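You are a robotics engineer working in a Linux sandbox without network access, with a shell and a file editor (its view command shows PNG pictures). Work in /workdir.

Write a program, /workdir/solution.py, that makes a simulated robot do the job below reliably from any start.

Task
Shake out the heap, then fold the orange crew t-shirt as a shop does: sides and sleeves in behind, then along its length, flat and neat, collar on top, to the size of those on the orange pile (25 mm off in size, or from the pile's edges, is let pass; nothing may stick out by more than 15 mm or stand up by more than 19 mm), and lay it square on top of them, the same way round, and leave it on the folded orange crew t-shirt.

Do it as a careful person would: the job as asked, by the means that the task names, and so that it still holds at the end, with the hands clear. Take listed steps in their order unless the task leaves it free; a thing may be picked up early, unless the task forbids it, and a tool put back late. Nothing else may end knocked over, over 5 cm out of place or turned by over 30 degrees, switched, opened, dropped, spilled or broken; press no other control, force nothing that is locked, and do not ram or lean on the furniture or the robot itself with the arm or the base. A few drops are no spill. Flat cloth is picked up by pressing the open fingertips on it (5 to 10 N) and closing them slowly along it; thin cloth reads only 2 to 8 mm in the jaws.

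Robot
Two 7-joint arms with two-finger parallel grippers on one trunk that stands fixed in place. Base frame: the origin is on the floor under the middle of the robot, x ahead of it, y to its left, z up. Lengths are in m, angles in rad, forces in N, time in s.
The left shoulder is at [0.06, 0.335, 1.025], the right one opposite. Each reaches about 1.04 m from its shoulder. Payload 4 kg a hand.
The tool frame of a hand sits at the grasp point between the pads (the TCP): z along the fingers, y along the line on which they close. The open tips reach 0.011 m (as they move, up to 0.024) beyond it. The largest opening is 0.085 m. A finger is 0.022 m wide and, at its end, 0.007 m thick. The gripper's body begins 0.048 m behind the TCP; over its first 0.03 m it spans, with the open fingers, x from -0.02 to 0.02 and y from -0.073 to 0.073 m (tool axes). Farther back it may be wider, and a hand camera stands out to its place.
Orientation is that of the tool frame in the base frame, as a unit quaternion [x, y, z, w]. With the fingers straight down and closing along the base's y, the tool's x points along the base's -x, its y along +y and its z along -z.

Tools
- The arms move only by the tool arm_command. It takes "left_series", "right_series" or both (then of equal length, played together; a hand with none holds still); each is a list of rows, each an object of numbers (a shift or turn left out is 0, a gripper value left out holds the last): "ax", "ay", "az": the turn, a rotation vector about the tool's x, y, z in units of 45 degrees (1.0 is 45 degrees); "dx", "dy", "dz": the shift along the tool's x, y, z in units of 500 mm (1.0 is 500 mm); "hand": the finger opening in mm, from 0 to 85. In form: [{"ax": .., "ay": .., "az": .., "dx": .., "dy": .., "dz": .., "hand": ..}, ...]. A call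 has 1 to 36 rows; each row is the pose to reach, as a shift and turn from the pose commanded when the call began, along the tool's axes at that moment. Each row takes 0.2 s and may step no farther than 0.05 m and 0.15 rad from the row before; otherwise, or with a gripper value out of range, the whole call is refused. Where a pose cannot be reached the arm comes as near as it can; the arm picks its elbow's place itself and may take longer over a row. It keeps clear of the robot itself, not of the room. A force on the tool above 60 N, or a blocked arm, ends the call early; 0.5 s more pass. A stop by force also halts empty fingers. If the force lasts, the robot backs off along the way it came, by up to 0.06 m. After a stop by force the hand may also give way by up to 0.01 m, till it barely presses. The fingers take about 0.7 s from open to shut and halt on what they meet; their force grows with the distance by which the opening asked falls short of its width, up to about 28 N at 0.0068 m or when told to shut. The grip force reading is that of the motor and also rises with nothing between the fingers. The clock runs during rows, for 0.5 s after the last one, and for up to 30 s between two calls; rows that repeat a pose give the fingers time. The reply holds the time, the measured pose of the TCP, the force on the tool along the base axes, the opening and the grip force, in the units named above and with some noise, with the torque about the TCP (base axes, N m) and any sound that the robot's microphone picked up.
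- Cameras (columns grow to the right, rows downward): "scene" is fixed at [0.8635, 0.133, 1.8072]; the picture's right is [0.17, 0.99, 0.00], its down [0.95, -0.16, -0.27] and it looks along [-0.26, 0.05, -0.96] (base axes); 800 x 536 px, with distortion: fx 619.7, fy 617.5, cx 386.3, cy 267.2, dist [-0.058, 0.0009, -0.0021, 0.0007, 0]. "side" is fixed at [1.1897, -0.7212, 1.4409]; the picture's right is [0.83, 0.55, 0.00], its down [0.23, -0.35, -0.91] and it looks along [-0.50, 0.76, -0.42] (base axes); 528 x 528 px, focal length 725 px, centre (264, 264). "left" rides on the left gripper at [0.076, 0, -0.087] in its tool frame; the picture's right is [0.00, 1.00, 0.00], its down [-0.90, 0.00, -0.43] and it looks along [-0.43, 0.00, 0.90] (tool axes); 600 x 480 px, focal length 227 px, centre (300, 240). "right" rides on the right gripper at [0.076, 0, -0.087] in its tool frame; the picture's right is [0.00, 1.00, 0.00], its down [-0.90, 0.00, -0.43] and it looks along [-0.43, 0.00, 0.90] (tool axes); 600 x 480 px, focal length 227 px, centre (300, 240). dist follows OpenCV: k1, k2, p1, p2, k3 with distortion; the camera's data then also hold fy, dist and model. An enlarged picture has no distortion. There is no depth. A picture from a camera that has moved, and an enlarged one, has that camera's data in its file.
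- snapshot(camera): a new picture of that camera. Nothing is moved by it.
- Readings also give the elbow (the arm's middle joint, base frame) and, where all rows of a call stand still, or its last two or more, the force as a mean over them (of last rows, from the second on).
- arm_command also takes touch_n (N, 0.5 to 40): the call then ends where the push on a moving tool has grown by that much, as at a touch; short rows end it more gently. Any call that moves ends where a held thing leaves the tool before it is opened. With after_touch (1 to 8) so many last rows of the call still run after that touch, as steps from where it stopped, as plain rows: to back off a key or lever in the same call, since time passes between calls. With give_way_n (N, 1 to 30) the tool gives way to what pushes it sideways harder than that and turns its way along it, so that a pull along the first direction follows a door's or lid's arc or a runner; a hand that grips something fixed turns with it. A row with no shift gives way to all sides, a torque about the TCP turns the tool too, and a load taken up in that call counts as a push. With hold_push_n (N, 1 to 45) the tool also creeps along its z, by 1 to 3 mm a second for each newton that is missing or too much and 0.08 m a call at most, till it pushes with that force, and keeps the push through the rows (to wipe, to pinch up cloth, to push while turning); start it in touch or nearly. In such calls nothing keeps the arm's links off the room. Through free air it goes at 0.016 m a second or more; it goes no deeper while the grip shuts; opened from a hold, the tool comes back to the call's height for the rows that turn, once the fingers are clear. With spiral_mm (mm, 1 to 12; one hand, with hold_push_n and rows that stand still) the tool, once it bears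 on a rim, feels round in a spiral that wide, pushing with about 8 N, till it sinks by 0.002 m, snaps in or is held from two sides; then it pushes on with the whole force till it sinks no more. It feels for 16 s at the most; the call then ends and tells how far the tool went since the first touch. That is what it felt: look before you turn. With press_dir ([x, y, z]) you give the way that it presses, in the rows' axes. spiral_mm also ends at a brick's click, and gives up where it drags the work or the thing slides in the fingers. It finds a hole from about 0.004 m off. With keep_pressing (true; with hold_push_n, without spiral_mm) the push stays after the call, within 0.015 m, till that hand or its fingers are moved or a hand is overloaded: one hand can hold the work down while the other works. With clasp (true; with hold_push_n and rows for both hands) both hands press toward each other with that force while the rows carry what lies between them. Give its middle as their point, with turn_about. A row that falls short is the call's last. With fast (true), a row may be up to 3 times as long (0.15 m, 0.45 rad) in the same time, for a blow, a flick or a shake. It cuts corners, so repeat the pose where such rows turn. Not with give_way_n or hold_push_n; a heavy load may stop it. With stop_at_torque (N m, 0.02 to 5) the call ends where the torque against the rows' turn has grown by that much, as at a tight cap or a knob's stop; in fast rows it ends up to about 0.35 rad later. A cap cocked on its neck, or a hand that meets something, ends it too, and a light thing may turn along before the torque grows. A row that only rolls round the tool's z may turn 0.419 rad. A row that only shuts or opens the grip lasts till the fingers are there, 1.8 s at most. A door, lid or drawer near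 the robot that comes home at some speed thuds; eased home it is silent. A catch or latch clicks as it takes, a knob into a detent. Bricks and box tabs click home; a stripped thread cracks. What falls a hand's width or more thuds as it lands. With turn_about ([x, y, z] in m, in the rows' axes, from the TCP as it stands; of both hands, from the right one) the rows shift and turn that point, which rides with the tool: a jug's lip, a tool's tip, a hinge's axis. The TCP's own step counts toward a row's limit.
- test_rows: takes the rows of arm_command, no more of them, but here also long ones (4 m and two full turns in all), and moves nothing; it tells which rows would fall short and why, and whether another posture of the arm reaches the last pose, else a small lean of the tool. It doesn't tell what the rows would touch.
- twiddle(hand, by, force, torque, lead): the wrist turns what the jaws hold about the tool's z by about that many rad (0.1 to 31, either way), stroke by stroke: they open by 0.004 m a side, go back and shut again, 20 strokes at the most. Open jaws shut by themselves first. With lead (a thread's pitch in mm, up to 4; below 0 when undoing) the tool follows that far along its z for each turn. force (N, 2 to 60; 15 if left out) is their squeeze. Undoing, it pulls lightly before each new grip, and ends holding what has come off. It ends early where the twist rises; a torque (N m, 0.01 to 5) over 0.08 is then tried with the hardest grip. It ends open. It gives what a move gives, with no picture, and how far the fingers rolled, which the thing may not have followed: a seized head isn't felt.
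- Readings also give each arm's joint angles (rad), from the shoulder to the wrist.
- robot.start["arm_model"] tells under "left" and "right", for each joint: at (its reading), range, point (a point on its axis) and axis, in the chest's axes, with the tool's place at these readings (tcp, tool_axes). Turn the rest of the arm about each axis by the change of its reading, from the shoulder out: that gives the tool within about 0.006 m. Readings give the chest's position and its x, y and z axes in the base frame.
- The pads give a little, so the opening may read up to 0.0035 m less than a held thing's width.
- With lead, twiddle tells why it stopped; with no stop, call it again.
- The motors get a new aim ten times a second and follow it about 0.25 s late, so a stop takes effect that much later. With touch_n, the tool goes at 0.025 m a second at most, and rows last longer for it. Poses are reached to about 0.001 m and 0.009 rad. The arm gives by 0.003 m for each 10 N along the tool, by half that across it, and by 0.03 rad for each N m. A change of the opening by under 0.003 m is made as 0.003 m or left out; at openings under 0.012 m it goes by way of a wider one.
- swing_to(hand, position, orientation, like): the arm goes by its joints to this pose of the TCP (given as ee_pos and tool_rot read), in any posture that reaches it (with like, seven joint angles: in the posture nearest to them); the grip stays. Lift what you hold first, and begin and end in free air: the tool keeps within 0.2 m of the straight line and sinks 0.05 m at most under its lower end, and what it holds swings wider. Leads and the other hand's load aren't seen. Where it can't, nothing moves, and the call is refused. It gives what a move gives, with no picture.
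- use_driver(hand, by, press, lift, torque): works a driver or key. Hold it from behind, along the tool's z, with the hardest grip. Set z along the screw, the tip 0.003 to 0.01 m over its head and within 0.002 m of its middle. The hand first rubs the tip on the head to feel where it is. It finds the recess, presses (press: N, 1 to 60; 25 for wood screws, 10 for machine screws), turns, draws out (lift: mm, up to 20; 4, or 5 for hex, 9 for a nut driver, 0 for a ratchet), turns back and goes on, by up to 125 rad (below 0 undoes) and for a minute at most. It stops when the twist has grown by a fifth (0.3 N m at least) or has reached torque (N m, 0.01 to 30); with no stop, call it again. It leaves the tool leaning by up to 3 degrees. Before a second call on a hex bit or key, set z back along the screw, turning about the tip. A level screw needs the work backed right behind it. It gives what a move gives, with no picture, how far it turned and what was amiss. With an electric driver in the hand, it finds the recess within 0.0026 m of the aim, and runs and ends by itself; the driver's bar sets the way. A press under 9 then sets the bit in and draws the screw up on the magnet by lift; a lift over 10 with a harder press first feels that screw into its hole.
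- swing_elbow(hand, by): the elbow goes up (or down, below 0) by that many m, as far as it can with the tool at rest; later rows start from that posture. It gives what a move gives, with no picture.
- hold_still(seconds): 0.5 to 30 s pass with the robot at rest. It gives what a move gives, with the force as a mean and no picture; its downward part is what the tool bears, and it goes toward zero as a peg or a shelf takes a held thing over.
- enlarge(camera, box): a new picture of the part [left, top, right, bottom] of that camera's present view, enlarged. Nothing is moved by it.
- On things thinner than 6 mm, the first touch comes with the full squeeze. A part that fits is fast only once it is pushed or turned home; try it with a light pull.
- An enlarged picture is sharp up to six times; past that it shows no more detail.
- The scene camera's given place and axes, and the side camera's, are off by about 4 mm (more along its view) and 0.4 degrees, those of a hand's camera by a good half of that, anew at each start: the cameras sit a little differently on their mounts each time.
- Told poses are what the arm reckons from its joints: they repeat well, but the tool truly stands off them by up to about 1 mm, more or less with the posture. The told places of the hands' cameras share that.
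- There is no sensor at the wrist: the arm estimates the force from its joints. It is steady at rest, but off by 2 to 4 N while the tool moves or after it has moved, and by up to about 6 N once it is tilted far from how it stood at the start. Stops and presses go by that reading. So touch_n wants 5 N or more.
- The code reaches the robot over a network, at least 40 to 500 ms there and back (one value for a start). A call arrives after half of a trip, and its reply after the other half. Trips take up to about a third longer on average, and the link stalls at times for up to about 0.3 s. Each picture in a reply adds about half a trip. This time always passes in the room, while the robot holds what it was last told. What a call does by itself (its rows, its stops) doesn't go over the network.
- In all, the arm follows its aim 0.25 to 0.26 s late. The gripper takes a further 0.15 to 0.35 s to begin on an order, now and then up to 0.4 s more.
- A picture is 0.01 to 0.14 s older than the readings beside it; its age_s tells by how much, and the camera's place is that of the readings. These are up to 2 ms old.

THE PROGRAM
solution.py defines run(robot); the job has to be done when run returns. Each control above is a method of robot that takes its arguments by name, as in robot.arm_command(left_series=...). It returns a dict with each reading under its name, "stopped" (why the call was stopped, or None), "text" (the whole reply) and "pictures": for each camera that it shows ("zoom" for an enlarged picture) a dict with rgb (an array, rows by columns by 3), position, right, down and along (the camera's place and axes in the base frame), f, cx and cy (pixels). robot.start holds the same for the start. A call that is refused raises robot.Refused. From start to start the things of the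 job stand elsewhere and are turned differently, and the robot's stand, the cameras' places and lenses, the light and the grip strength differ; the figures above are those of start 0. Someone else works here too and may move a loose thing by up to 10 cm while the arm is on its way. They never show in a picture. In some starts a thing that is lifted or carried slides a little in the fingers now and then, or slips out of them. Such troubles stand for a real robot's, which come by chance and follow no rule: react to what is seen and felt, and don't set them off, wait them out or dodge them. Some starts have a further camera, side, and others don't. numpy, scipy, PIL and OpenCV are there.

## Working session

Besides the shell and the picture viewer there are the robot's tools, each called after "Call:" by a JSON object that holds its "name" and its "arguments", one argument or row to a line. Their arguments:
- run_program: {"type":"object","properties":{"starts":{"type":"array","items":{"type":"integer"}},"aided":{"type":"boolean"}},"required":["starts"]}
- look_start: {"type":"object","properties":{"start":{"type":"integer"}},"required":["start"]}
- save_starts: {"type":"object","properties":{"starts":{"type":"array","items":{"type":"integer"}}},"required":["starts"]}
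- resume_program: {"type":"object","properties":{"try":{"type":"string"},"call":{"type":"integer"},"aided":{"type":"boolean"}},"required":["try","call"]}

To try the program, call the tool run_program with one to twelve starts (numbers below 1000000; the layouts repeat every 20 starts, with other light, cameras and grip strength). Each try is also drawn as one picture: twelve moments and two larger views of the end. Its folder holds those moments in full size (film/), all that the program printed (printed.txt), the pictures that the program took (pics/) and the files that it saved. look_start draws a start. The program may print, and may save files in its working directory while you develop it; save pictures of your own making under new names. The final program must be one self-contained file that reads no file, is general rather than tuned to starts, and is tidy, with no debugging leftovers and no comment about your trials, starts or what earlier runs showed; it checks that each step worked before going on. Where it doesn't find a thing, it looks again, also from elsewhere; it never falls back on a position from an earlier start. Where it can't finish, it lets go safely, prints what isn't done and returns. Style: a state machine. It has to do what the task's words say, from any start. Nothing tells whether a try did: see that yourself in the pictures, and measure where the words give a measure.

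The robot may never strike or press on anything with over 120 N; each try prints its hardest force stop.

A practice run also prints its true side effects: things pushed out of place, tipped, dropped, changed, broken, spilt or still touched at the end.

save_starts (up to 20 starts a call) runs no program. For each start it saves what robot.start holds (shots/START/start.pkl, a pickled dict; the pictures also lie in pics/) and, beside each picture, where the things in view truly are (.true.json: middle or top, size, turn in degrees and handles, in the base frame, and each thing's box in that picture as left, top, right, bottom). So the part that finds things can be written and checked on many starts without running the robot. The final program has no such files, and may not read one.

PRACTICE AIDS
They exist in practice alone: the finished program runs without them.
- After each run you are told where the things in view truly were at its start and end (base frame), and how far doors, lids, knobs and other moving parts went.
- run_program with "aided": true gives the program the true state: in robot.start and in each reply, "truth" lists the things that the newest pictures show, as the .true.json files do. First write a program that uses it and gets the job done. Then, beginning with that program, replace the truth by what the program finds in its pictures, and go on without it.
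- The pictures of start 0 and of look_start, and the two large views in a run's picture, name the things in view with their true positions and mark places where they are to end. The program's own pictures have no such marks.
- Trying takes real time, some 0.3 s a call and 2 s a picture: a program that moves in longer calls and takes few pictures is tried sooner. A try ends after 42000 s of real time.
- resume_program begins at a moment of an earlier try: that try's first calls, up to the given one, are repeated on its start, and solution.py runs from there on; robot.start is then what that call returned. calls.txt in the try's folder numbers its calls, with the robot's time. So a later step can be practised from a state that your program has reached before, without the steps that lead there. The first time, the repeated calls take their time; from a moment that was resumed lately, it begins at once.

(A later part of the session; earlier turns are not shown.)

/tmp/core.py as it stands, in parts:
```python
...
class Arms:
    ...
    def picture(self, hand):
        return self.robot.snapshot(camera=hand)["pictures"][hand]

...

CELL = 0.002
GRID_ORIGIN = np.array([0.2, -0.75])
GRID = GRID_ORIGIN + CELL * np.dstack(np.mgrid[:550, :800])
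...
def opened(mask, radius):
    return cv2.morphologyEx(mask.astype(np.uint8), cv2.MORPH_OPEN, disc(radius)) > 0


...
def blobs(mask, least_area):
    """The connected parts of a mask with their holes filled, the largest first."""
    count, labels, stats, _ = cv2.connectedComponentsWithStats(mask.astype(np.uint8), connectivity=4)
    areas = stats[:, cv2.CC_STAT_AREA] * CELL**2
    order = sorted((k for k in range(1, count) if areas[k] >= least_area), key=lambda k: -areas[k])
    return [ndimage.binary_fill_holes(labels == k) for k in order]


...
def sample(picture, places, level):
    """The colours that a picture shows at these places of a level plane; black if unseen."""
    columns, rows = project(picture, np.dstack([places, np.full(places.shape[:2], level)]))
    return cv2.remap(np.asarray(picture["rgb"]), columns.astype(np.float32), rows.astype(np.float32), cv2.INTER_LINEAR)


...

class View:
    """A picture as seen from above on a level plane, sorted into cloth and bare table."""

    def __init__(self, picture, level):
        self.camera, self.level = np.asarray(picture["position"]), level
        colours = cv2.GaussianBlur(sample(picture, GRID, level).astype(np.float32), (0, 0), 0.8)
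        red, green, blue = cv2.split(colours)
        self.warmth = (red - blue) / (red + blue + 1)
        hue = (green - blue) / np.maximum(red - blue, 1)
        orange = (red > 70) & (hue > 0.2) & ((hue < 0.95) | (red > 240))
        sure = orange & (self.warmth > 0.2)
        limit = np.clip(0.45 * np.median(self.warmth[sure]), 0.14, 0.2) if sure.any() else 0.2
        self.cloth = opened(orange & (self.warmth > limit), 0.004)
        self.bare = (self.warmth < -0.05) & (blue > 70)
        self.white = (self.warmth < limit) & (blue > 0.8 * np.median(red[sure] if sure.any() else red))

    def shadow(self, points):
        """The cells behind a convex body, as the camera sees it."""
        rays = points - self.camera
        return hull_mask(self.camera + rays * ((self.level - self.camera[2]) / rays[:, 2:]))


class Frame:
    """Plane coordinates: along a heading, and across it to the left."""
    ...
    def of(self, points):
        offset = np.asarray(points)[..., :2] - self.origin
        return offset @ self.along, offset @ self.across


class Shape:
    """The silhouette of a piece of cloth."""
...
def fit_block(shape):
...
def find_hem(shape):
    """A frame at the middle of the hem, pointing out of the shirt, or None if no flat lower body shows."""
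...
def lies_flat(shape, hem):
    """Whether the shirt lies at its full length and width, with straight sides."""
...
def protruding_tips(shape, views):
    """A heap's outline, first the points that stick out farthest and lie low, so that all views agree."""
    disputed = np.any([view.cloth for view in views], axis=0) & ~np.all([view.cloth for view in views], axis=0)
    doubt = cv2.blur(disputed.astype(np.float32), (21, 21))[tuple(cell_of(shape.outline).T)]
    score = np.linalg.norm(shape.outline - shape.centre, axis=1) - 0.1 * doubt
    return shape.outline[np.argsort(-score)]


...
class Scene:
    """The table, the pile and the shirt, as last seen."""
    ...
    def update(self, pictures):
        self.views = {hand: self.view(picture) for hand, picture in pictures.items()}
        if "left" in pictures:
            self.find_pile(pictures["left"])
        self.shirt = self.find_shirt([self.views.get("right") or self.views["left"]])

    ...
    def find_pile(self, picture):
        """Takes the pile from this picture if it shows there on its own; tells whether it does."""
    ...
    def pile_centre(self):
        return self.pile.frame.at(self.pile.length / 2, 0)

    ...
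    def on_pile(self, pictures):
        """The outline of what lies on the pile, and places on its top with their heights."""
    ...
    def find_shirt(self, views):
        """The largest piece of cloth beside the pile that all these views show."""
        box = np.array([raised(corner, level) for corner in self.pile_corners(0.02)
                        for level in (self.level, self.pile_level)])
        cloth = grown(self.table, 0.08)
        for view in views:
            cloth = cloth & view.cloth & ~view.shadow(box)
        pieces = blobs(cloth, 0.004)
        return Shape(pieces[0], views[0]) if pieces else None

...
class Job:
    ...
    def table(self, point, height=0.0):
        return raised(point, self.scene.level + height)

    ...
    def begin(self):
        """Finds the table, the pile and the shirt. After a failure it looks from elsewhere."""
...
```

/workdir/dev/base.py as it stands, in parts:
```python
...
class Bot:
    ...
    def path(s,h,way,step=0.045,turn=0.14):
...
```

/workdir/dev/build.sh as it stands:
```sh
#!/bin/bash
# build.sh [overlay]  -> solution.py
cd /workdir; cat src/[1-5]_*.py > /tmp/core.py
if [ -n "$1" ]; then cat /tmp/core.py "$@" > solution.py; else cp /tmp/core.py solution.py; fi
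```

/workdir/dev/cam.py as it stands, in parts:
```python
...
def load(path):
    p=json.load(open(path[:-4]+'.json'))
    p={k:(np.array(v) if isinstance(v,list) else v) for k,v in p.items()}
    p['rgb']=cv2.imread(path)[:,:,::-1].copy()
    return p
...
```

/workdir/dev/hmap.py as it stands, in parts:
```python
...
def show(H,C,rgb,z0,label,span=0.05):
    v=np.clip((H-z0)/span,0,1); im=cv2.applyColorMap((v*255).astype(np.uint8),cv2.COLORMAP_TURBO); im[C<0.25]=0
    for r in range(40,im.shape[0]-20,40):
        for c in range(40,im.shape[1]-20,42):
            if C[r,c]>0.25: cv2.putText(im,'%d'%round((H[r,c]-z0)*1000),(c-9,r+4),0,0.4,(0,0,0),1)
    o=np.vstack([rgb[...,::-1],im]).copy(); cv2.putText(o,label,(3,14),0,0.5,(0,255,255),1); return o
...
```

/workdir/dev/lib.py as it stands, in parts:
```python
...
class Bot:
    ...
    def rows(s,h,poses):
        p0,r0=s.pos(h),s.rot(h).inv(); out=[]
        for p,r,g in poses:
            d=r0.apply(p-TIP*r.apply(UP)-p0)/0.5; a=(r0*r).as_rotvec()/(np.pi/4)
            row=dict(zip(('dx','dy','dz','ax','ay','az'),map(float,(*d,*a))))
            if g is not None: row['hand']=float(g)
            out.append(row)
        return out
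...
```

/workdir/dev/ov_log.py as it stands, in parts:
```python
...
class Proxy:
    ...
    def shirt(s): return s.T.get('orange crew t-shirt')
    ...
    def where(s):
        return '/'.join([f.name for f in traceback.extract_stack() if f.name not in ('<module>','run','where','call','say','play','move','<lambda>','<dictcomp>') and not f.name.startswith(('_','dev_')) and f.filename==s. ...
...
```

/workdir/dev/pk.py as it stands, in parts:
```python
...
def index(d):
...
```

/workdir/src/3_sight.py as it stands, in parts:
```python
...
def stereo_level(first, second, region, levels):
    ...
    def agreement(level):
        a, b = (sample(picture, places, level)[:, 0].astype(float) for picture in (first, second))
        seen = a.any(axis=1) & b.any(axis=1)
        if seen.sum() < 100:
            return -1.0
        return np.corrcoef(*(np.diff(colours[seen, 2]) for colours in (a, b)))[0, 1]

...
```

```bash
cd /workdir && cp -r src dev/old/src_b10 && cp /tmp/core.py /tmp/core_old.py && python3 - <<'E'
import re
p='src/3_sight.py'; s=open(p).read()
old=s[s.index('class View:'):s.index('    def shadow(self, points):')]
new='''def balanced(colours):
    """Red, green and blue, with overexposed red restored and the camera's cast taken out by the table's blue."""
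    red, green, blue = cv2.split(cv2.GaussianBlur(colours.astype(np.float32), (0, 0), 0.8))
    red = np.where(red > 248, np.maximum(red, 2 * green - blue), red)
    lit = (red > 50) & (blue > 50)
    cast = np.percentile(red[lit] / blue[lit], 20) / TABLE_RED_TO_BLUE if lit.any() else 1.0
    gain = np.sqrt(np.clip(cast, 0.75, 1.3))
    return red / gain, green, blue * gain


class View:
    """A picture as seen from above on a level plane, sorted into cloth and bare table."""

    def __init__(self, picture, level):
        self.camera, self.level = np.asarray(picture["position"]), level
        red, green, blue = balanced(sample(picture, GRID, level))
        warmth = (red - blue) / (red + blue + 1)
        hue = (green - blue) / np.maximum(red - blue, 1)
        orange = (red > 70) & (hue > 0.2) & (hue < 0.95)
        sure = orange & (warmth > 0.2)
        limit = np.clip(0.45 * np.median(warmth[sure]), 0.14, 0.2) if sure.any() else 0.2
        self.cloth = opened(orange & (warmth > limit), 0.004)
        self.bare = (warmth < -0.05) & (blue > 70)
        self.white = (warmth < limit) & (blue > 0.7 * np.median(red[sure] if sure.any() else red))

'''
s=s.replace(old,new).replace('CELL = 0.002\n','TABLE_RED_TO_BLUE = 0.69\nCELL = 0.002\n'); open(p,'w').write(s)
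p='src/4_scene.py'; s=open(p).read()
s=s.replace('''        """The largest piece of cloth beside the pile that all these views show."""''','''        """The largest piece of cloth on the table, beside the pile, that all these views show."""''')
s=s.replace('''        pieces = blobs(cloth, 0.004)
        return Shape(pieces[0], views[0]) if pieces else None''','''        pieces = [piece for piece in blobs(cloth, 0.004) if (piece & self.table).sum() > piece.sum() / 3]
        return Shape(pieces[0], views[0]) if pieces else None''')
open(p,'w').write(s)
E
dev/build.sh dev/ov_log.py dev/ov10.py; cat > dev/regress.py <<'E'
import sys,glob,re,importlib.util; sys.path.insert(0,'/workdir/dev')
import numpy as np; from cam import load; from pk import index
def mod(n):
    sp=importlib.util.spec_from_file_location(n,'/tmp/%s.py'%n); m=importlib.util.module_from_spec(sp); sp.loader.exec_module(m); return m
M=[mod('core_old'),mod('core')]; f=lambda v:' '.join('%4d'%round(x*1000) for x in np.ravel(v)); rows=[]
for d in [x for g in sys.argv[1].split(',') for x in sorted(glob.glob(g))]:
    I=index(d); pic=lambda pat,k=0:load([x[0] for x in I if re.search(pat,x[1])][k]); out=[]
    for m in M:
        o=[]
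        try:
            sc=m.Scene([pic('left.*begin',0),pic('left.*begin',1)]); o+=[sc.level,sc.near_edge,sc.pile_level,*sc.pile_centre(),sc.pile.frame.heading,sc.pile.length,sc.pile.width]
            sc.update({h:pic(h+'.*begin.*look') for h in m.HANDS}); v=list(sc.views.values()); o+=[sc.shirt.area,*m.protruding_tips(sc.find_shirt(v),v)[0]]; sc.level=0.741
            sc.update({'left':pic('left.*hang_by_sleeves/look')}); o+=[len(sc.shirt.print)*m.CELL**2*10,(m.find_hem(sc.shirt) is not None)/1000]
            sc.update({h:pic(h+'.*spread/look') for h in m.HANDS}); h=m.find_hem(sc.shirt); o+=[*h.origin,h.heading,sc.shirt.area,len(sc.shirt.print)*m.CELL**2*10,m.lies_flat(sc.shirt,h)/1000]
            ok=sc.find_pile(pic('enlarge.*carry')); o+=[*sc.pile_centre(),sc.pile.frame.heading,sc.pile.length,sc.pile.width,ok/1000]
        except Exception as e: pass
        out.append(np.array(o+[np.nan]*(25-len(o))))
    rows.append(out); D=np.abs(out[1]-out[0]); D[[5,15,21]]/=3; D[11]=0
    if np.nanmax(D)>0.0055 or np.isnan(out[0]).sum()!=np.isnan(out[1]).sum(): print(d[-4:],'old',f(np.nan_to_num(out[0]))); print(d[-4:],'new',f(np.nan_to_num(out[1])))
R=np.array(rows); print('         lev edge  top   cx   cy head  len  wid area tipx tipy prnt hem?   hx   hy head area prnt flat   cx   cy head  len  wid   ok')
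for n,v in (('mean dif',np.nanmean(R[:,1]-R[:,0],0)),('new min ',np.nanmin(R[:,1],0)),('new max ',np.nanmax(R[:,1],0)),('old min ',np.nanmin(R[:,0],0)),('old max ',np.nanmax(R[:,0],0))): print(n,f(v))
E
(python3 dev/regress.py 'runs/011_*' > /tmp/r1.txt &  python3 dev/regress.py 'runs/012_*' > /tmp/r2.txt; wait); cat /tmp/r1.txt /tmp/r2.txt
```

```text
2056 old  742  404  788  699  416  233  364  294   46  570 -102   23    0 1040 -132   34  326    0    1  706  414  231  361  292    1
2056 new  737  398  788  699  416  236  361  288   46  570 -100   68    0 1040 -132   32  324    0    1  706  414  235  355  287    1
2067 old  745  400  789  701  423  131  362  289   44  582 -106   37    0 1024 -119    0  319    0    1  707  422  133  362  291    1
2067 new  744  398  789  701  423  134  362  289   44  570 -104   56    0 1024 -119    0  318    0    1  707  422  132  361  291    1
2182 old  736  400  781  701  405  182  365  291   46  574 -102   48    0 1042 -129   26  316    0    1  707  403  173  357  288    1
2182 new  736  400  781  701  406  172  363  291   45  580 -104   54    0 1041 -130   23  315    0    1  707  403  175  357  287    1
         lev edge  top   cx   cy head  len  wid area tipx tipy prnt hem?   hx   hy head area prnt flat   cx   cy head  len  wid   ok
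mean dif    0   -1    0    0    0    0   -1    0    0   -1    0   14    0    0    0   -1   -1    0    0    0    0    0    0    0    0
new min   732  396  777  635  406 -357  360  288   39  568 -104   54    0 1023 -133   -7  313    0    1  639  403 -361  353  285    1
new max   744  404  789  713  461  268  363  291   46  732  128   68    0 1049  -65   40  324    0    1  717  461  267  362  291    1
old min   732  396  777  635  405 -358  360  286   39  568 -106   23    0 1024 -133   -3  313    0    1  639  403 -360  353  284    1
old max   745  404  789  713  461  270  365  294   47  732  130   59    0 1049  -64   41  326    0    1  717  462  268  362  292    1
3152 old  741  398  780  701  405  -83  363  291   39  726  124   62    0 1032  -83  -13  320   77    1    0    0    0    0    0    0
3152 new  740  396  781  701  405  -73  363  289   39  724  124   64    0 1031  -83  -13  319   83    1    0    0    0    0    0    0
3199 old  741  402  783  637  441   31  363  292   64  570 -108    0    0    0    0    0    0    0    0    0    0    0    0    0    0
3199 new  741  400  783  637  441   26  359  288   44  572 -108    0    0    0    0    0    0    0    0    0    0    0    0    0    0
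         lev edge  top   cx   cy head  len  wid area tipx tipy prnt hem?   hx   hy head area prnt flat   cx   cy head  len  wid   ok
mean dif    0   -1    0    0    0   -1   -1   -1   -2   -1    1   10    0   -1    0    1   -2    1    0    0    0   -1    0    1    0
new min   735  396  778  633  393 -356  359  288   39  572 -108    0    0 1026 -129  -16  314    0    1  651  390 -354  354  286    1
new max   744  402  787  714  456  269  363  293   46  730  130   69    0 1040  -64   59  327   83    1  718  454  252  362  293    1
old min   734  396  778  633  393 -355  361  288   39  570 -108    0    0 1026 -129  -21  318    0    1  651  390 -354  353  285    1
old max   743  404  787  714  456  276  365  294   64  734  128   63    0 1040  -64   61  330   77    1  718  454  251  361  291    1
```

```bash
cd /workdir && cat > dev/stress.py <<'E'
import sys,glob,re; sys.path.insert(0,'/workdir/dev'); sys.path.insert(0,'/tmp')
import numpy as np; from cam import load; from pk import index; import core as m
f=lambda v:' '.join('%4d'%round(x*1000) for x in np.ravel(v))
print('                         lev edge  top   cx   cy head  len  wid area tipx tipy prnt   hx   hy head area prnt flat   cx   cy head  len  wid   ok  plen pwid | top size, print')
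for s in sys.argv[1].split(','):
    d=glob.glob('/workdir/runs/01*_start'+s)[0]; I=index(d)
    for g in ((1,1,1),(1.1,1,.9),(.9,1,1.1),(1.2,1.2,1.2),(.65,.65,.65),(1.25,1.15,1.05),(1,.92,1),(1,1.08,1)):
        def pic(pat,k=0):
            p=load([x[0] for x in I if re.search(pat,x[1])][k]); p['rgb']=np.clip(p['rgb']*np.array(g),0,255).astype(np.uint8); return p
        o=[]; err=''
        try:
            sc=m.Scene([pic('left.*begin',0),pic('left.*begin',1)]); o+=[sc.level,sc.near_edge,sc.pile_level,*sc.pile_centre(),sc.pile.frame.heading,sc.pile.length,sc.pile.width]
            sc.update({h:pic(h+'.*begin.*look') for h in m.HANDS}); v=list(sc.views.values()); o+=[sc.shirt.area,*m.protruding_tips(sc.find_shirt(v),v)[0]]; sc.level=0.741
            sc.update({'left':pic('left.*hang_by_sleeves/look')}); o+=[len(sc.shirt.print)*m.CELL**2*10]
            sc.update({h:pic(h+'.*spread/look') for h in m.HANDS}); h=m.find_hem(sc.shirt); o+=[*h.origin,h.heading,sc.shirt.area,len(sc.shirt.print)*m.CELL**2*10,m.lies_flat(sc.shirt,h)/1000]
            ok=sc.find_pile(pic('enlarge.*carry')); o+=[*sc.pile_centre(),sc.pile.frame.heading,sc.pile.length,sc.pile.width,ok/1000]
            sc.update({h:pic(h+'.*fold_length/look',-1) for h in m.HANDS}); o+=list(m.fit_block(sc.shirt)[1:])
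            sh,_,hh=sc.on_pile([pic('enlarge.*(inspect|view_pile_top)',k) for k in (0,1)]); fr=m.Frame(sc.pile_centre(),sc.pile.frame.heading); o+=[*np.ptp(fr.of(sh.outline),axis=1),len(sh.print)*m.CELL**2*10,np.percentile(hh,99)-np.median(hh)]
        except Exception as e: err=repr(e)[:40]
        print(s,'%-18s'%(g,),f(o),err)
E
(python3 dev/stress.py 2056,3075 > /tmp/r1.txt &  python3 dev/stress.py 3202,3060 > /tmp/r2.txt; wait); cat /tmp/r1.txt; tail -n +2 /tmp/r2.txt
```

```text
                         lev edge  top   cx   cy head  len  wid area tipx tipy prnt   hx   hy head area prnt flat   cx   cy head  len  wid   ok  plen pwid | top size, print
2056 (1, 1, 1)           737  398  788  699  416  236  361  288   46  570 -100   68 1040 -132   32  324    0    1  706  414  235  355  287    1  377  310  379  323   75   15 
2056 (1.1, 1, 0.9)       739  402  788  699  416  235  363  291   46  572 -102   65 1040 -132   33  325    0    1  706  414  230  358  290    1  378  312  383  326   73   17 
2056 (0.9, 1, 1.1)       737  398  788  698  415  245  362  287   46  570 -100   67 1040 -132   30  324    0    1  706  414  234  355  287    1  376  310  379  323   76   15 
2056 (1.2, 1.2, 1.2)     737  398  787  699  416  238  361  287   46  570 -100   70 1039 -133   29  323    0    1  706  413  235  356  287    1  377  310  381  323   75   15 
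2056 (0.65, 0.65, 0.65)  749  400  788  698  415  242  362  287   44  574 -100   67 1040 -132   30  324    0    1  706  414  232  364  294    1  376  310  389  330   79   15 
2056 (1.25, 1.15, 1.05)  740  400  788  699  416  235  362  290   45  572 -102   66 1039 -133   31  324    0    1  706  413  232  358  289    1  378  310  382  326   75   15 
2056 (1, 0.92, 1)        738  398  788  699  415  243  360  287   45  572 -100   67 1039 -132   30  322    0    1  706  414  233  355  287    1  375  310  379  323   76   15 
2056 (1, 1.08, 1)        738  398  788  699  416  227  359  289   46  572 -102   65 1039 -133   29  323    0    1  706  414  234  356  287    1  377  310  381  324   71   15 
3075 (1, 1, 1)           740  398  781  664  440 -356  362  293   39  728  124   69 1030  -81  -16  314    0    1  667  440 -354  360  290    1  341  284  386  310   66   15 
3075 (1.1, 1, 0.9)       739  398  781  664  440 -355  362  293   40  728  124   68 1031  -82  -20  316    0    1  667  441 -356  359  290    1  345  284  385  309   66   17 
3075 (0.9, 1, 1.1)       740  398  781  664  440 -357  362  293   39  728  124   69 1030  -81  -14  314    0    1  667  440 -354  360  290    1  341  284  386  310   66   15 
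3075 (1.2, 1.2, 1.2)     741  398  781  664  440 -358  361  292   39  728  124   67 1029  -80  -15  312    0    1  667  441 -355  360  290    1  340  284  385  310   66   16 
3075 (0.65, 0.65, 0.65)  740  398  781  664  440 -356  362  293   39  728  124   69 1030  -81  -14  314    0    1  667  441 -354  360  290    1  341  284  386  310   66   15 
3075 (1.25, 1.15, 1.05)  740  398  781  664  440 -358  361  292   40  728  124   69 1029  -81  -20  315    0    1  667  441 -356  359  290    1  342  284  385  310   69   15 
3075 (1, 0.92, 1)        740  398  781  664  440 -356  362  293   39  728  124   69 1030  -81  -15  313    0    1  667  440 -354  360  290    1  340  282  386  310   66   15 
3075 (1, 1.08, 1)        740  398  781  664  440 -354  362  293   39  728  124   69 1029  -82  -21  313    0    1  667  440 -354  360  290    1  341  284  386  310   66   16 
3202 (1, 1, 1)           740  398  783  701  396  173  363  289   44  574 -102   63 1028 -129   30  319    0    1  706  395  169  357  290    1  349  286  373  305   76   16 
3202 (1.1, 1, 0.9)       741  400  783  701  397  165  361  291   45  572 -102   62 1029 -129   31  322    0    1  706  395  169  358  290    1  349  286  372  306   76   16 
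3202 (0.9, 1, 1.1)       698  392  783  701  396  173  363  289   49  550   76   64 1028 -129   33  316    1    1  704  394  171  328  264    1  346  286  339  274   64   13 
3202 (1.2, 1.2, 1.2)     690  390  782  701  396  187  364  289   50  550   76   63 1027 -129   31  315    2    1  687  368  202  336  270    0  343  284  331  266   59   66 
3202 (0.65, 0.65, 0.65)  740  398  783  701  397  171  363  290   43  574 -102   63 1028 -129   29  319    0    1  706  395  169  357  290    1  346  286  373  305   76   16 
3202 (1.25, 1.15, 1.05)  741  400  783  701  396  174  362  291   44  574 -102   64 1028 -129   30  320    0    1  706  395  167  357  290    1  346  286  373  306   76   16 
3202 (1, 0.92, 1)        741  400  783  701  396  173  362  289   42  574 -102   63 1028 -129   29  318    0    1  706  395  168  358  290    1  342  284  373  306   76   16 
3202 (1, 1.08, 1)        Trouble('the pile is not in view')
3060 (1, 1, 1)           735  402  778  714  432  252  361  289   46  574 -104   54 1026 -119   26  317    0    1  718  430  252  354  286    1  344  272  366  317   56   18 
3060 (1.1, 1, 0.9)       734  402  778  714  432  252  361  289   46  574 -104   54 1026 -119   26  318    0    1  718  430  249  353  286    1  345  272  365  316   56   18 
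3060 (0.9, 1, 1.1)       735  402  778  714  432  252  361  289   46  574 -104   54 1026 -119   26  318    0    1  718  430  251  354  286    1  344  272  366  317   56   18 
3060 (1.2, 1.2, 1.2)     733  402  778  714  432  250  361  289   46  574 -104   54 1025 -119   29  316    0    1  718  430  251  352  285    1  344  272  364  315   56   16 
3060 (0.65, 0.65, 0.65)  735  402  778  714  432  252  361  289   46  574 -104   53 1026 -119   26  318    0    1  718  430  250  354  286    1  345  272  366  317   55   18 
3060 (1.25, 1.15, 1.05)  734  402  778  714  432  250  361  289   46  574 -104   57 1025 -119   27  317    0    1  718  430  250  353  285    1  344  272  365  316   58   18 
3060 (1, 0.92, 1)        735  402  778  714  432  252  361  289   44  574 -102   54 1024 -119   26  315    0    1  718  430  251  354  286    1  339  270  366  316   56   18 
3060 (1, 1.08, 1)        734  402  778  714  432  252  361  289   46  574 -104   54 1026 -118   31  316    0    1  718  430  249  353  285    1  343  272  365  316   56   18 
```

```bash
cd /workdir && python3 - <<'E'
p='src/3_sight.py'; s=open(p).read()
s=s.replace("red = np.where(red > 248, np.maximum(red, 2 * green - blue), red)","red = np.where(red > 0.95 * np.percentile(red, 99.9), np.maximum(red, 2 * green - blue), red)")
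s=s.replace('''        a, b = (sample(picture, places, level)[:, 0].astype(float) for picture in (first, second))
        seen = a.any(axis=1) & b.any(axis=1)
        if seen.sum() < 100:
            return -1.0
        return np.corrcoef(*(np.diff(colours[seen, 2]) for colours in (a, b)))[0, 1]''','''        a, b = (sample(picture, places, level)[:, 0].sum(axis=1, dtype=float) for picture in (first, second))
        seen = (a > 0) & (b > 0)
        if seen.sum() < 100:
            return -1.0
        return np.corrcoef(np.diff(a[seen]), np.diff(b[seen]))[0, 1]''')
open(p,'w').write(s)
E
dev/build.sh dev/ov_log.py dev/ov10.py; (python3 dev/stress.py 3202 | cut -c1-170 > /tmp/r1.txt &  python3 dev/regress.py 'runs/012_*' | tail -6 > /tmp/r2.txt; wait); cat /tmp/r1.txt /tmp/r2.txt; cat > dev/lev.py <<'E'
import sys,glob,re; sys.path.insert(0,'/workdir/dev'); sys.path.insert(0,'/tmp')
import numpy as np; from cam import load; from pk import index; import core as m
for g in (1,1.2,0.65):
    o=[]
    for d in sorted(glob.glob('/workdir/runs/'+sys.argv[1])):
        P=[load(x[0]) for x in index(d)[:2]]
        for p in P: p['rgb']=np.clip(p['rgb']*g,0,255).astype(np.uint8)
        try: sc=m.Scene(P); o.append('%d/%d'%(round(sc.level*1000),round(sc.pile_level*1000)))
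        except Exception as e: o.append(repr(e)[:25])
    print(g,*o)
E
(python3 dev/lev.py '011_*' > /tmp/r1.txt & python3 dev/lev.py '012_*' >/tmp/r2.txt; wait); cat /tmp/r1.txt /tmp/r2.txt
```

```text
                         lev edge  top   cx   cy head  len  wid area tipx tipy prnt   hx   hy head area prnt flat   cx   cy head  len  wid   ok  plen pwid | top size, pri
3202 (1, 1, 1)           740  398  783  701  397  165  361  290   44  574 -102   61 1028 -129   30  319    0    1  706  395  170  358  289    1  346  286  370  305   73  
3202 (1.1, 1, 0.9)       740  398  783  701  397  165  362  291   45  572 -102   62 1029 -129   31  322    0    1  706  395  169  357  290    1  349  286  371  305   75  
3202 (0.9, 1, 1.1)       740  398  783  701  397  164  361  290   45  574 -102   56 1028 -129   31  318    0    1  706  395  170  358  289    1  347  286  370  305   69  
3202 (1.2, 1.2, 1.2)     740  398  783  701  396  187  364  289   43  574 -102   63 1027 -129   31  315    2    1  706  395  168  357  289    1  343  284  372  305   73  
3202 (0.65, 0.65, 0.65)  740  398  783  701  397  165  361  290   45  574 -102   61 1028 -129   29  320    0    1  706  395  170  357  289    1  346  286  370  305   73  
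3202 (1.25, 1.15, 1.05)  741  400  783  701  396  174  363  291   44  574 -102   64 1028 -130   26  320    0    1  706  395  165  357  290    1  346  286  373  306   76  
3202 (1, 0.92, 1)        740  398  783  701  397  173  362  289   42  572 -100   63 1028 -129   29  318    0    1  706  395  169  357  290    1  342  284  371  305   76  
3202 (1, 1.08, 1)        740  398  783  701  397  160  360  289   45  574 -102   50 1028 -129   31  318    0    1  706  395  170  358  289    1  344  286  370  305   66  
         lev edge  top   cx   cy head  len  wid area tipx tipy prnt hem?   hx   hy head area prnt flat   cx   cy head  len  wid   ok
mean dif    0   -1    0    0    0   -3   -1   -1   -2   -1    1    9    0   -1    0    0   -2    0    0    0    0   -1    0    0    0
new min   734  396  778  633  393 -356  360  288   39  572 -108    0    0 1026 -129  -16  314    0    1  651  390 -355  353  285    1
new max   744  402  787  714  456  270  363  292   46  730  130   68    0 1040  -64   58  327   78    1  718  454  249  362  293    1
old min   734  396  778  633  393 -355  361  288   39  570 -108    0    0 1026 -129  -21  318    0    1  651  390 -354  353  285    1
old max   743  404  787  714  456  276  365  294   64  734  128   63    0 1040  -64   61  330   77    1  718  454  251  361  291    1
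1 732/777 744/786 738/787 745/788 734/779 733/783 736/778 738/782 739/783 735/781 738/781 739/782
1.2 732/776 743/786 737/787 745/788 735/779 733/783 736/777 738/782 739/783 734/780 737/781 739/782
0.65 732/777 744/786 739/787 746/789 736/779 738/783 736/778 738/783 739/783 736/781 737/781 739/782
1 740/783 737/784 744/787 734/778 739/781 741/781 737/780 737/781 739/780 741/784 741/783 740/783
1.2 741/783 737/784 744/787 735/778 740/780 742/781 737/780 737/781 740/780 741/784 741/782 740/783
0.65 740/784 737/784 745/787 735/778 740/781 741/781 737/780 737/781 740/780 740/784 741/783 740/783
```

```bash
cd /workdir && ls && wc -l src/* && cat src/1_head* src/2_arms*
```

```text
dev
pics
runs
shots
solution.py
src
start0
view
   77 src/1_head.py
  261 src/2_arms.py
  269 src/3_sight.py
  100 src/4_scene.py
  522 src/5_job.py
 1229 total
"""Shake out a heaped T-shirt, fold it as a shop does and lay it on the pile.

Cloth that hangs from one corner has the opposite corner lowest. That leads from
the heap to a hold on both sleeves, and from there to the hem. Laid out by its
hem, back up, the shirt has its sides and then its hem end folded over. Lifted by
that fold, it turns collar side up as it is laid on the pile. The hand cameras
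check every step.

Lengths are in m, angles in rad, and places in the robot's base frame.
"""

import re
from collections import namedtuple

import cv2
import numpy as np
from scipy import ndimage
from scipy.spatial.transform import Rotation

HANDS = ("left", "right")
OTHER = {"left": "right", "right": "left"}
SIDE = {"left": 1.0, "right": -1.0}
UP = np.array([0.0, 0.0, 1.0])

# The robot. A hand's "tip" is the point between the ends of its shut fingers.
SHOULDER = {hand: np.array([0.06, 0.335 * SIDE[hand], 1.025]) for hand in HANDS}
UPPER_ARM, FOREARM, WRIST_TO_TIP, TCP_TO_TIP = 0.4208, 0.3143, 0.3335, 0.024
WRIST_BEND, FOLDED_ARM = 1.97, 0.3
FULL_REACH, PINCH_REACH = 1.06, 1.032
OPEN, EMPTY_GAP = 0.085, 0.0007

# Where the hands look from, and by how much they shift to look again.
LOOKOUT = {"left": np.array([0.49, 0.14, 1.29]), "right": np.array([0.49, -0.2, 1.29])}
OTHER_VIEWS = ((0.15, 0.1, 0.05), (0.0, -0.12, 0.12), (0.25, 0.0, -0.05))

# The shirt, spread out.
BODY_WIDTH, BODY_LENGTH, SLEEVE_SPAN, DIAGONAL = 0.46, 0.675, 0.68, 0.78
SLEEVE_FROM_HEM, ARMPIT_FROM_HEM = 0.56, 0.4

# The folds. The allowances make up for the cloth that a crease takes and that a pinch drags.
# The sides are folded narrower than the pile, as they ease apart while the shirt hangs.
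HEM_FROM_EDGE = 0.63
NARROWER = {"hem": 0.013, "sleeve": 0.023}
SIDE_ALLOWANCE = {"hem": -0.001, "sleeve": 0.024}
LENGTH_ALLOWANCE = 0.04
CARRY_INSET = 0.04

# What the task lets pass, and when the robot stops trying (s).
OFF_SIZE, STICK_OUT, STAND_UP = 0.025, 0.015, 0.019
MOST_TROUBLES, LAST_RESTART = 12, 600


class Trouble(Exception):
    """A step did not work; the job goes on from a new look."""


class Slipped(Trouble):
    """Cloth has left a hand."""


class Missing(Trouble):
    """The shirt is not to be seen on the table."""


def unit(vector):
    vector = np.asarray(vector, float)
    return vector / (np.linalg.norm(vector) + 1e-12)


def distance(a, b):
    return float(np.linalg.norm(np.subtract(a, b)))


def raised(point, height):
    return np.array([point[0], point[1], height])


# ---------------------------------------------------------------------------- arms

# A point on a hand's way. What is left out stays as it is; pace is the step per row.
Via = namedtuple("Via", "tip turn grip pace", defaults=(None,) * 4)


def aim(yaw=0.0, tilt=0.0):
    """Fingers down and then tilted toward the yaw, with the camera ahead of them."""
    return Rotation.from_euler("ZYX", [yaw, -tilt, np.pi])


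def bearing(hand, point):
    return np.arctan2(point[1] - SHOULDER[hand][1], point[0] - SHOULDER[hand][0])


def reach(hand, point):
    return distance(point, SHOULDER[hand])


def attainable(hand, tip, fingers, arm):
    """Whether an arm stretched to no more than that length can point its fingers so."""
    wrist = tip - WRIST_TO_TIP * fingers - SHOULDER[hand]
    span = np.linalg.norm(wrist)
    if not FOLDED_ARM <= span <= arm:
        return False
    out = wrist / span
    dip = np.arccos(np.clip((span**2 + FOREARM**2 - UPPER_ARM**2) / (2 * span * FOREARM), -1, 1))
    forearm = np.cos(dip) * out - np.sin(dip) * unit(UP - out * out[2])
    return forearm @ fingers > np.cos(WRIST_BEND)


def leaned(hand, tip, turn):
    """The orientation, leaned as far as the reach needs: outward for far places, down for near ones."""
    fingers = turn.apply(UP)
    arm = max(np.interp(tip[2], [0.82, 1.1], [0.725, 0.7]),
              min(0.7335, reach(hand, tip) - WRIST_TO_TIP + 0.006))
    if attainable(hand, tip, fingers, arm):
        return turn
    line = -UP if reach(hand, tip - WRIST_TO_TIP * fingers) < FOLDED_ARM else unit(tip - SHOULDER[hand])
    axis = unit(np.cross(fingers, line))
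    across = np.cross(axis, fingers)

    def will_do(angle):
        return attainable(hand, tip, fingers * np.cos(angle) + across * np.sin(angle), arm)

    most = np.arccos(min(fingers @ line, 1.0))
    high = next((angle for angle in np.arange(0.1, most, 0.1) if will_do(angle)), most)
    low = max(high - 0.1, 0.0)
    for _ in range(7):
        middle = (low + high) / 2
        low, high = (low, middle) if will_do(middle) else (middle, high)
    return Rotation.from_rotvec(axis * high) * turn


def level_aim(hand, tip, yaw=None, tilt=0.0):
    """The steepest orientation near that yaw which gets there with both fingertips level."""
    straight = bearing(hand, tip)
    yaw = straight if yaw is None else yaw
    for share in np.linspace(0, 1, 6):
        for lean in np.arange(tilt, 0.76 + 0.4 * share, 0.02):
            turn = aim(yaw + (straight - yaw) * share, lean)
            if attainable(hand, tip, turn.apply(UP), 0.718):
                return turn
    return aim(straight, 1.15)


def fingertip_drop(turn, opening):
    """How far the lowest edge of the tilted fingertips lies under the tip."""
    x_axis, y_axis, _ = np.abs(turn.inv().apply(UP))
    return 0.011 * x_axis + (opening / 2 + 0.007) * y_axis


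def between(start, end, share):
    return start * Rotation.from_rotvec((start.inv() * end).as_rotvec() * share)


def tcp_of(pose):
    return pose.tip - TCP_TO_TIP * pose.turn.apply(UP)


def rows_needed(start, end, step, turn):
    return max(distance(tcp_of(start), tcp_of(end)) / step, (start.turn.inv() * end.turn).magnitude() / turn)


class Arms:
    """Moves the hands along ways given in the base frame, and watches their grips."""

    def __init__(self, robot):
        self.robot = robot
        self.readings = robot.start
        self.holding = set()

    def turn(self, hand):
        return Rotation.from_quat(self.readings[hand + "_tool_rot"])

    def tip(self, hand):
        return self.readings[hand + "_ee_pos"] + TCP_TO_TIP * self.turn(hand).apply(UP)

    def pose(self, hand):
        return Via(self.tip(hand), self.turn(hand))

    def spread(self):
        return distance(self.tip("left"), self.tip("right"))

    def time(self):
        return self.readings["time"]

    def picture(self, hand):
        return self.robot.snapshot(camera=hand)["pictures"][hand]

    def move(self, ways, pace=0.047, **options):
        """Takes each hand through its vias; vias of the same number are passed together."""
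        poses = {hand: self.pose(hand) for hand in ways}
        paths = {hand: [] for hand in ways}
        fastest = 0.0
        for number in range(max(map(len, ways.values()))):
            vias = {hand: way[number] if number < len(way) else Via() for hand, way in ways.items()}
            step = min((via.pace for via in vias.values() if via.pace), default=pace)
            goals = {hand: Via(*(old if new is None else new for old, new in zip(poses[hand], via)))
                     for hand, via in vias.items()}
            for hand, leg in self._leg(poses, goals, step).items():
                paths[hand] += leg
            poses, fastest = goals, max(fastest, step)
        self.play(paths, **options, **({"fast": True} if fastest > 0.05 else {}))

    @staticmethod
    def _leg(starts, goals, step):
        """Evenly timed poses on straight lines, held within reach."""
        def pose_at(hand, share):
            start, goal = starts[hand], goals[hand]
            tip = start.tip + (np.asarray(goal.tip) - start.tip) * share
            tip = SHOULDER[hand] + (tip - SHOULDER[hand]) * min(1.0, FULL_REACH / reach(hand, tip))
            return Via(tip, leaned(hand, tip, between(start.turn, goal.turn, share)), goal.grip)

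        shares = np.linspace(0, 1, 13)
        cost = np.full(len(shares) - 1, 1e-6)
        for hand in starts:
            poses = [pose_at(hand, share) for share in shares]
            cost = np.maximum(cost, [rows_needed(a, b, step, 0.3 if step > 0.05 else 0.135)
                                     for a, b in zip(poses, poses[1:])])
        total = np.concatenate([[0], np.cumsum(cost)])
        count = max(1, int(np.ceil(total[-1] - 0.01)))
        even = np.interp(np.arange(1, count + 1) / count * total[-1], total, shares)
        return {hand: [pose_at(hand, share) for share in even] for hand in starts}

    def _within_limits(self, paths, scale):
        """The paths, with every step that is too long for one row cut into pieces."""
        last = {hand: self.pose(hand) for hand in paths}
        result = {hand: [] for hand in paths}
        for poses in zip(*paths.values()):
            poses = dict(zip(paths, poses))
            count = 1 + int(max(rows_needed(last[hand], poses[hand], 0.0495 * scale, 0.148 * scale) for hand in paths))
            for hand, end in poses.items():
                start = last[hand]
                result[hand] += [Via(start.tip + (end.tip - start.tip) * k / count,
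                                     between(start.turn, end.turn, k / count), end.grip)
                                 for k in range(1, count + 1)]
            last = poses
        return result

    def _rows(self, hand, poses):
        origin, back = tcp_of(self.pose(hand)), self.turn(hand).inv()
        rows = []
        for pose in poses:
            shift = back.apply(tcp_of(pose) - origin) / 0.5
            turn = (back * pose.turn).as_rotvec() / (np.pi / 4)
            row = dict(zip(("dx", "dy", "dz", "ax", "ay", "az"), map(float, (*shift, *turn))))
            if pose.grip is not None:
                row["hand"] = 1000 * float(pose.grip)
            rows.append(row)
        return rows

    def play(self, paths, **options):
        """Plays poses row by row, and goes on after a call that ended early for no harm."""
        for _ in range(10):
            paths = self._within_limits(paths, 3 if options.get("fast") else 1)
            count = len(next(iter(paths.values())))
            series = {hand + "_series": self._rows(hand, path[:36]) for hand, path in paths.items()}
            self.readings = self.robot.arm_command(**series, **options)
            stop = self.readings["stopped"] or ""
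            if "passed its limit" in stop or "blocked" in stop:
                raise Trouble("a hand met something")
            self._check_grips()
            if "as much as was asked" in stop:
                return
            early = re.search(r"(?:stopped in|out of reach.*?) row (\d+)", self.readings["text"])
            done = int(early.group(1)) if early else min(count, 36)
            if stop:
                done -= 1
            elif done >= count:
                if max(distance(self.tip(hand), path[-1].tip) for hand, path in paths.items()) < 0.06:
                    return
                break
            elif early:
                done = min(done + 1, count - 1)
            paths = {hand: path[done:] for hand, path in paths.items()}
        raise Trouble("a hand did not get to its place")

    def _check_grips(self):
        empty = {hand for hand in self.holding if self.readings[hand + "_finger_gap"] < EMPTY_GAP}
        self.holding -= empty
        if empty:
            raise Slipped("no cloth in the %s hand" % " and the ".join(sorted(empty)))

    def swing(self, hand, tip):
        """Brings an empty hand to a place for looking down, with the elbow up."""
        pose = Via(tip, aim(0, 0.35))
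        self.readings = self.robot.swing_to(
            hand=hand, position=tcp_of(pose).tolist(), orientation=pose.turn.as_quat().tolist(),
            like=[-SIDE[hand] * bearing(hand, tip), 0.1, 0, 1.0, 0, 1.65, 0])

    def contorted(self, hand):
        joints = self.readings[hand + "_joint angles"]
        return joints[1] < 0 or abs(joints[2]) > 0.55 or abs(joints[4]) > 0.9

    def pinch(self, openings, rows, slides=None):
        """Presses the open fingertips on the cloth for so many rows, shuts them along it and tries the hold.

        A hand with a slide moves by it while it shuts, so that one of its fingers stays in place.
        Gives the height of the surface that was felt.
        """
        paths = {}
        for hand, opening in openings.items():
            tip, turn = self.tip(hand), self.turn(hand)
            paths[hand] = [Via(tip, turn, opening)] * rows
            if slides:
                paths[hand] += [Via(tip + share * raised(slides[hand], 0), turn, opening + share * (0.014 - opening))
                                for share in (1 / 3, 2 / 3, 1)]
            paths[hand].append(paths[hand][-1]._replace(grip=0.0))
        down = unit(np.mean([self.turn(hand).inv().apply(-UP) for hand in openings], axis=0))
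        self.play(paths, hold_push_n=8, press_dir=down.tolist())
        surface = min(self.tip(hand)[2] - fingertip_drop(self.turn(hand), 0) for hand in openings) - 0.002
        self.holding |= set(openings)
        self.move({hand: [Via(self.tip(hand) + 0.022 * UP, grip=0.0)] for hand in openings})
        return surface

    def release(self, ways, opening=0.045):
        """Opens the hands where they are, then takes them along their ways."""
        self.holding -= set(ways)
        self.move({hand: [Via(grip=opening), Via()] + way for hand, way in ways.items()})

    def shake(self, times):
        """Jerks the holding hands down and up about the shoulders."""
        dips = [Rotation.from_rotvec([0, angle, 0]) for angle in [0.13, 0.26, 0.13, 0] * times + [0]]
        self.play({hand: [Via(SHOULDER[hand] + dip.apply(self.tip(hand) - SHOULDER[hand]), dip * self.turn(hand))
                          for dip in dips] for hand in sorted(self.holding)}, fast=True)

    def pull_taut(self, expected):
        """Draws the hands apart till the cloth resists, eases off, and gives the taut length."""
        def apart(by):
            return {hand: [Via(self.tip(hand) + (0, SIDE[hand] * by / 2, 0))] for hand in HANDS}

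        for force in (5.5, 8):
            self.move(apart(expected + 0.05 - self.spread()), 0.005, touch_n=force)
            length = self.spread()
            self.move(apart(-0.016))
            if length > 0.93 * expected:
                break
        return length
```

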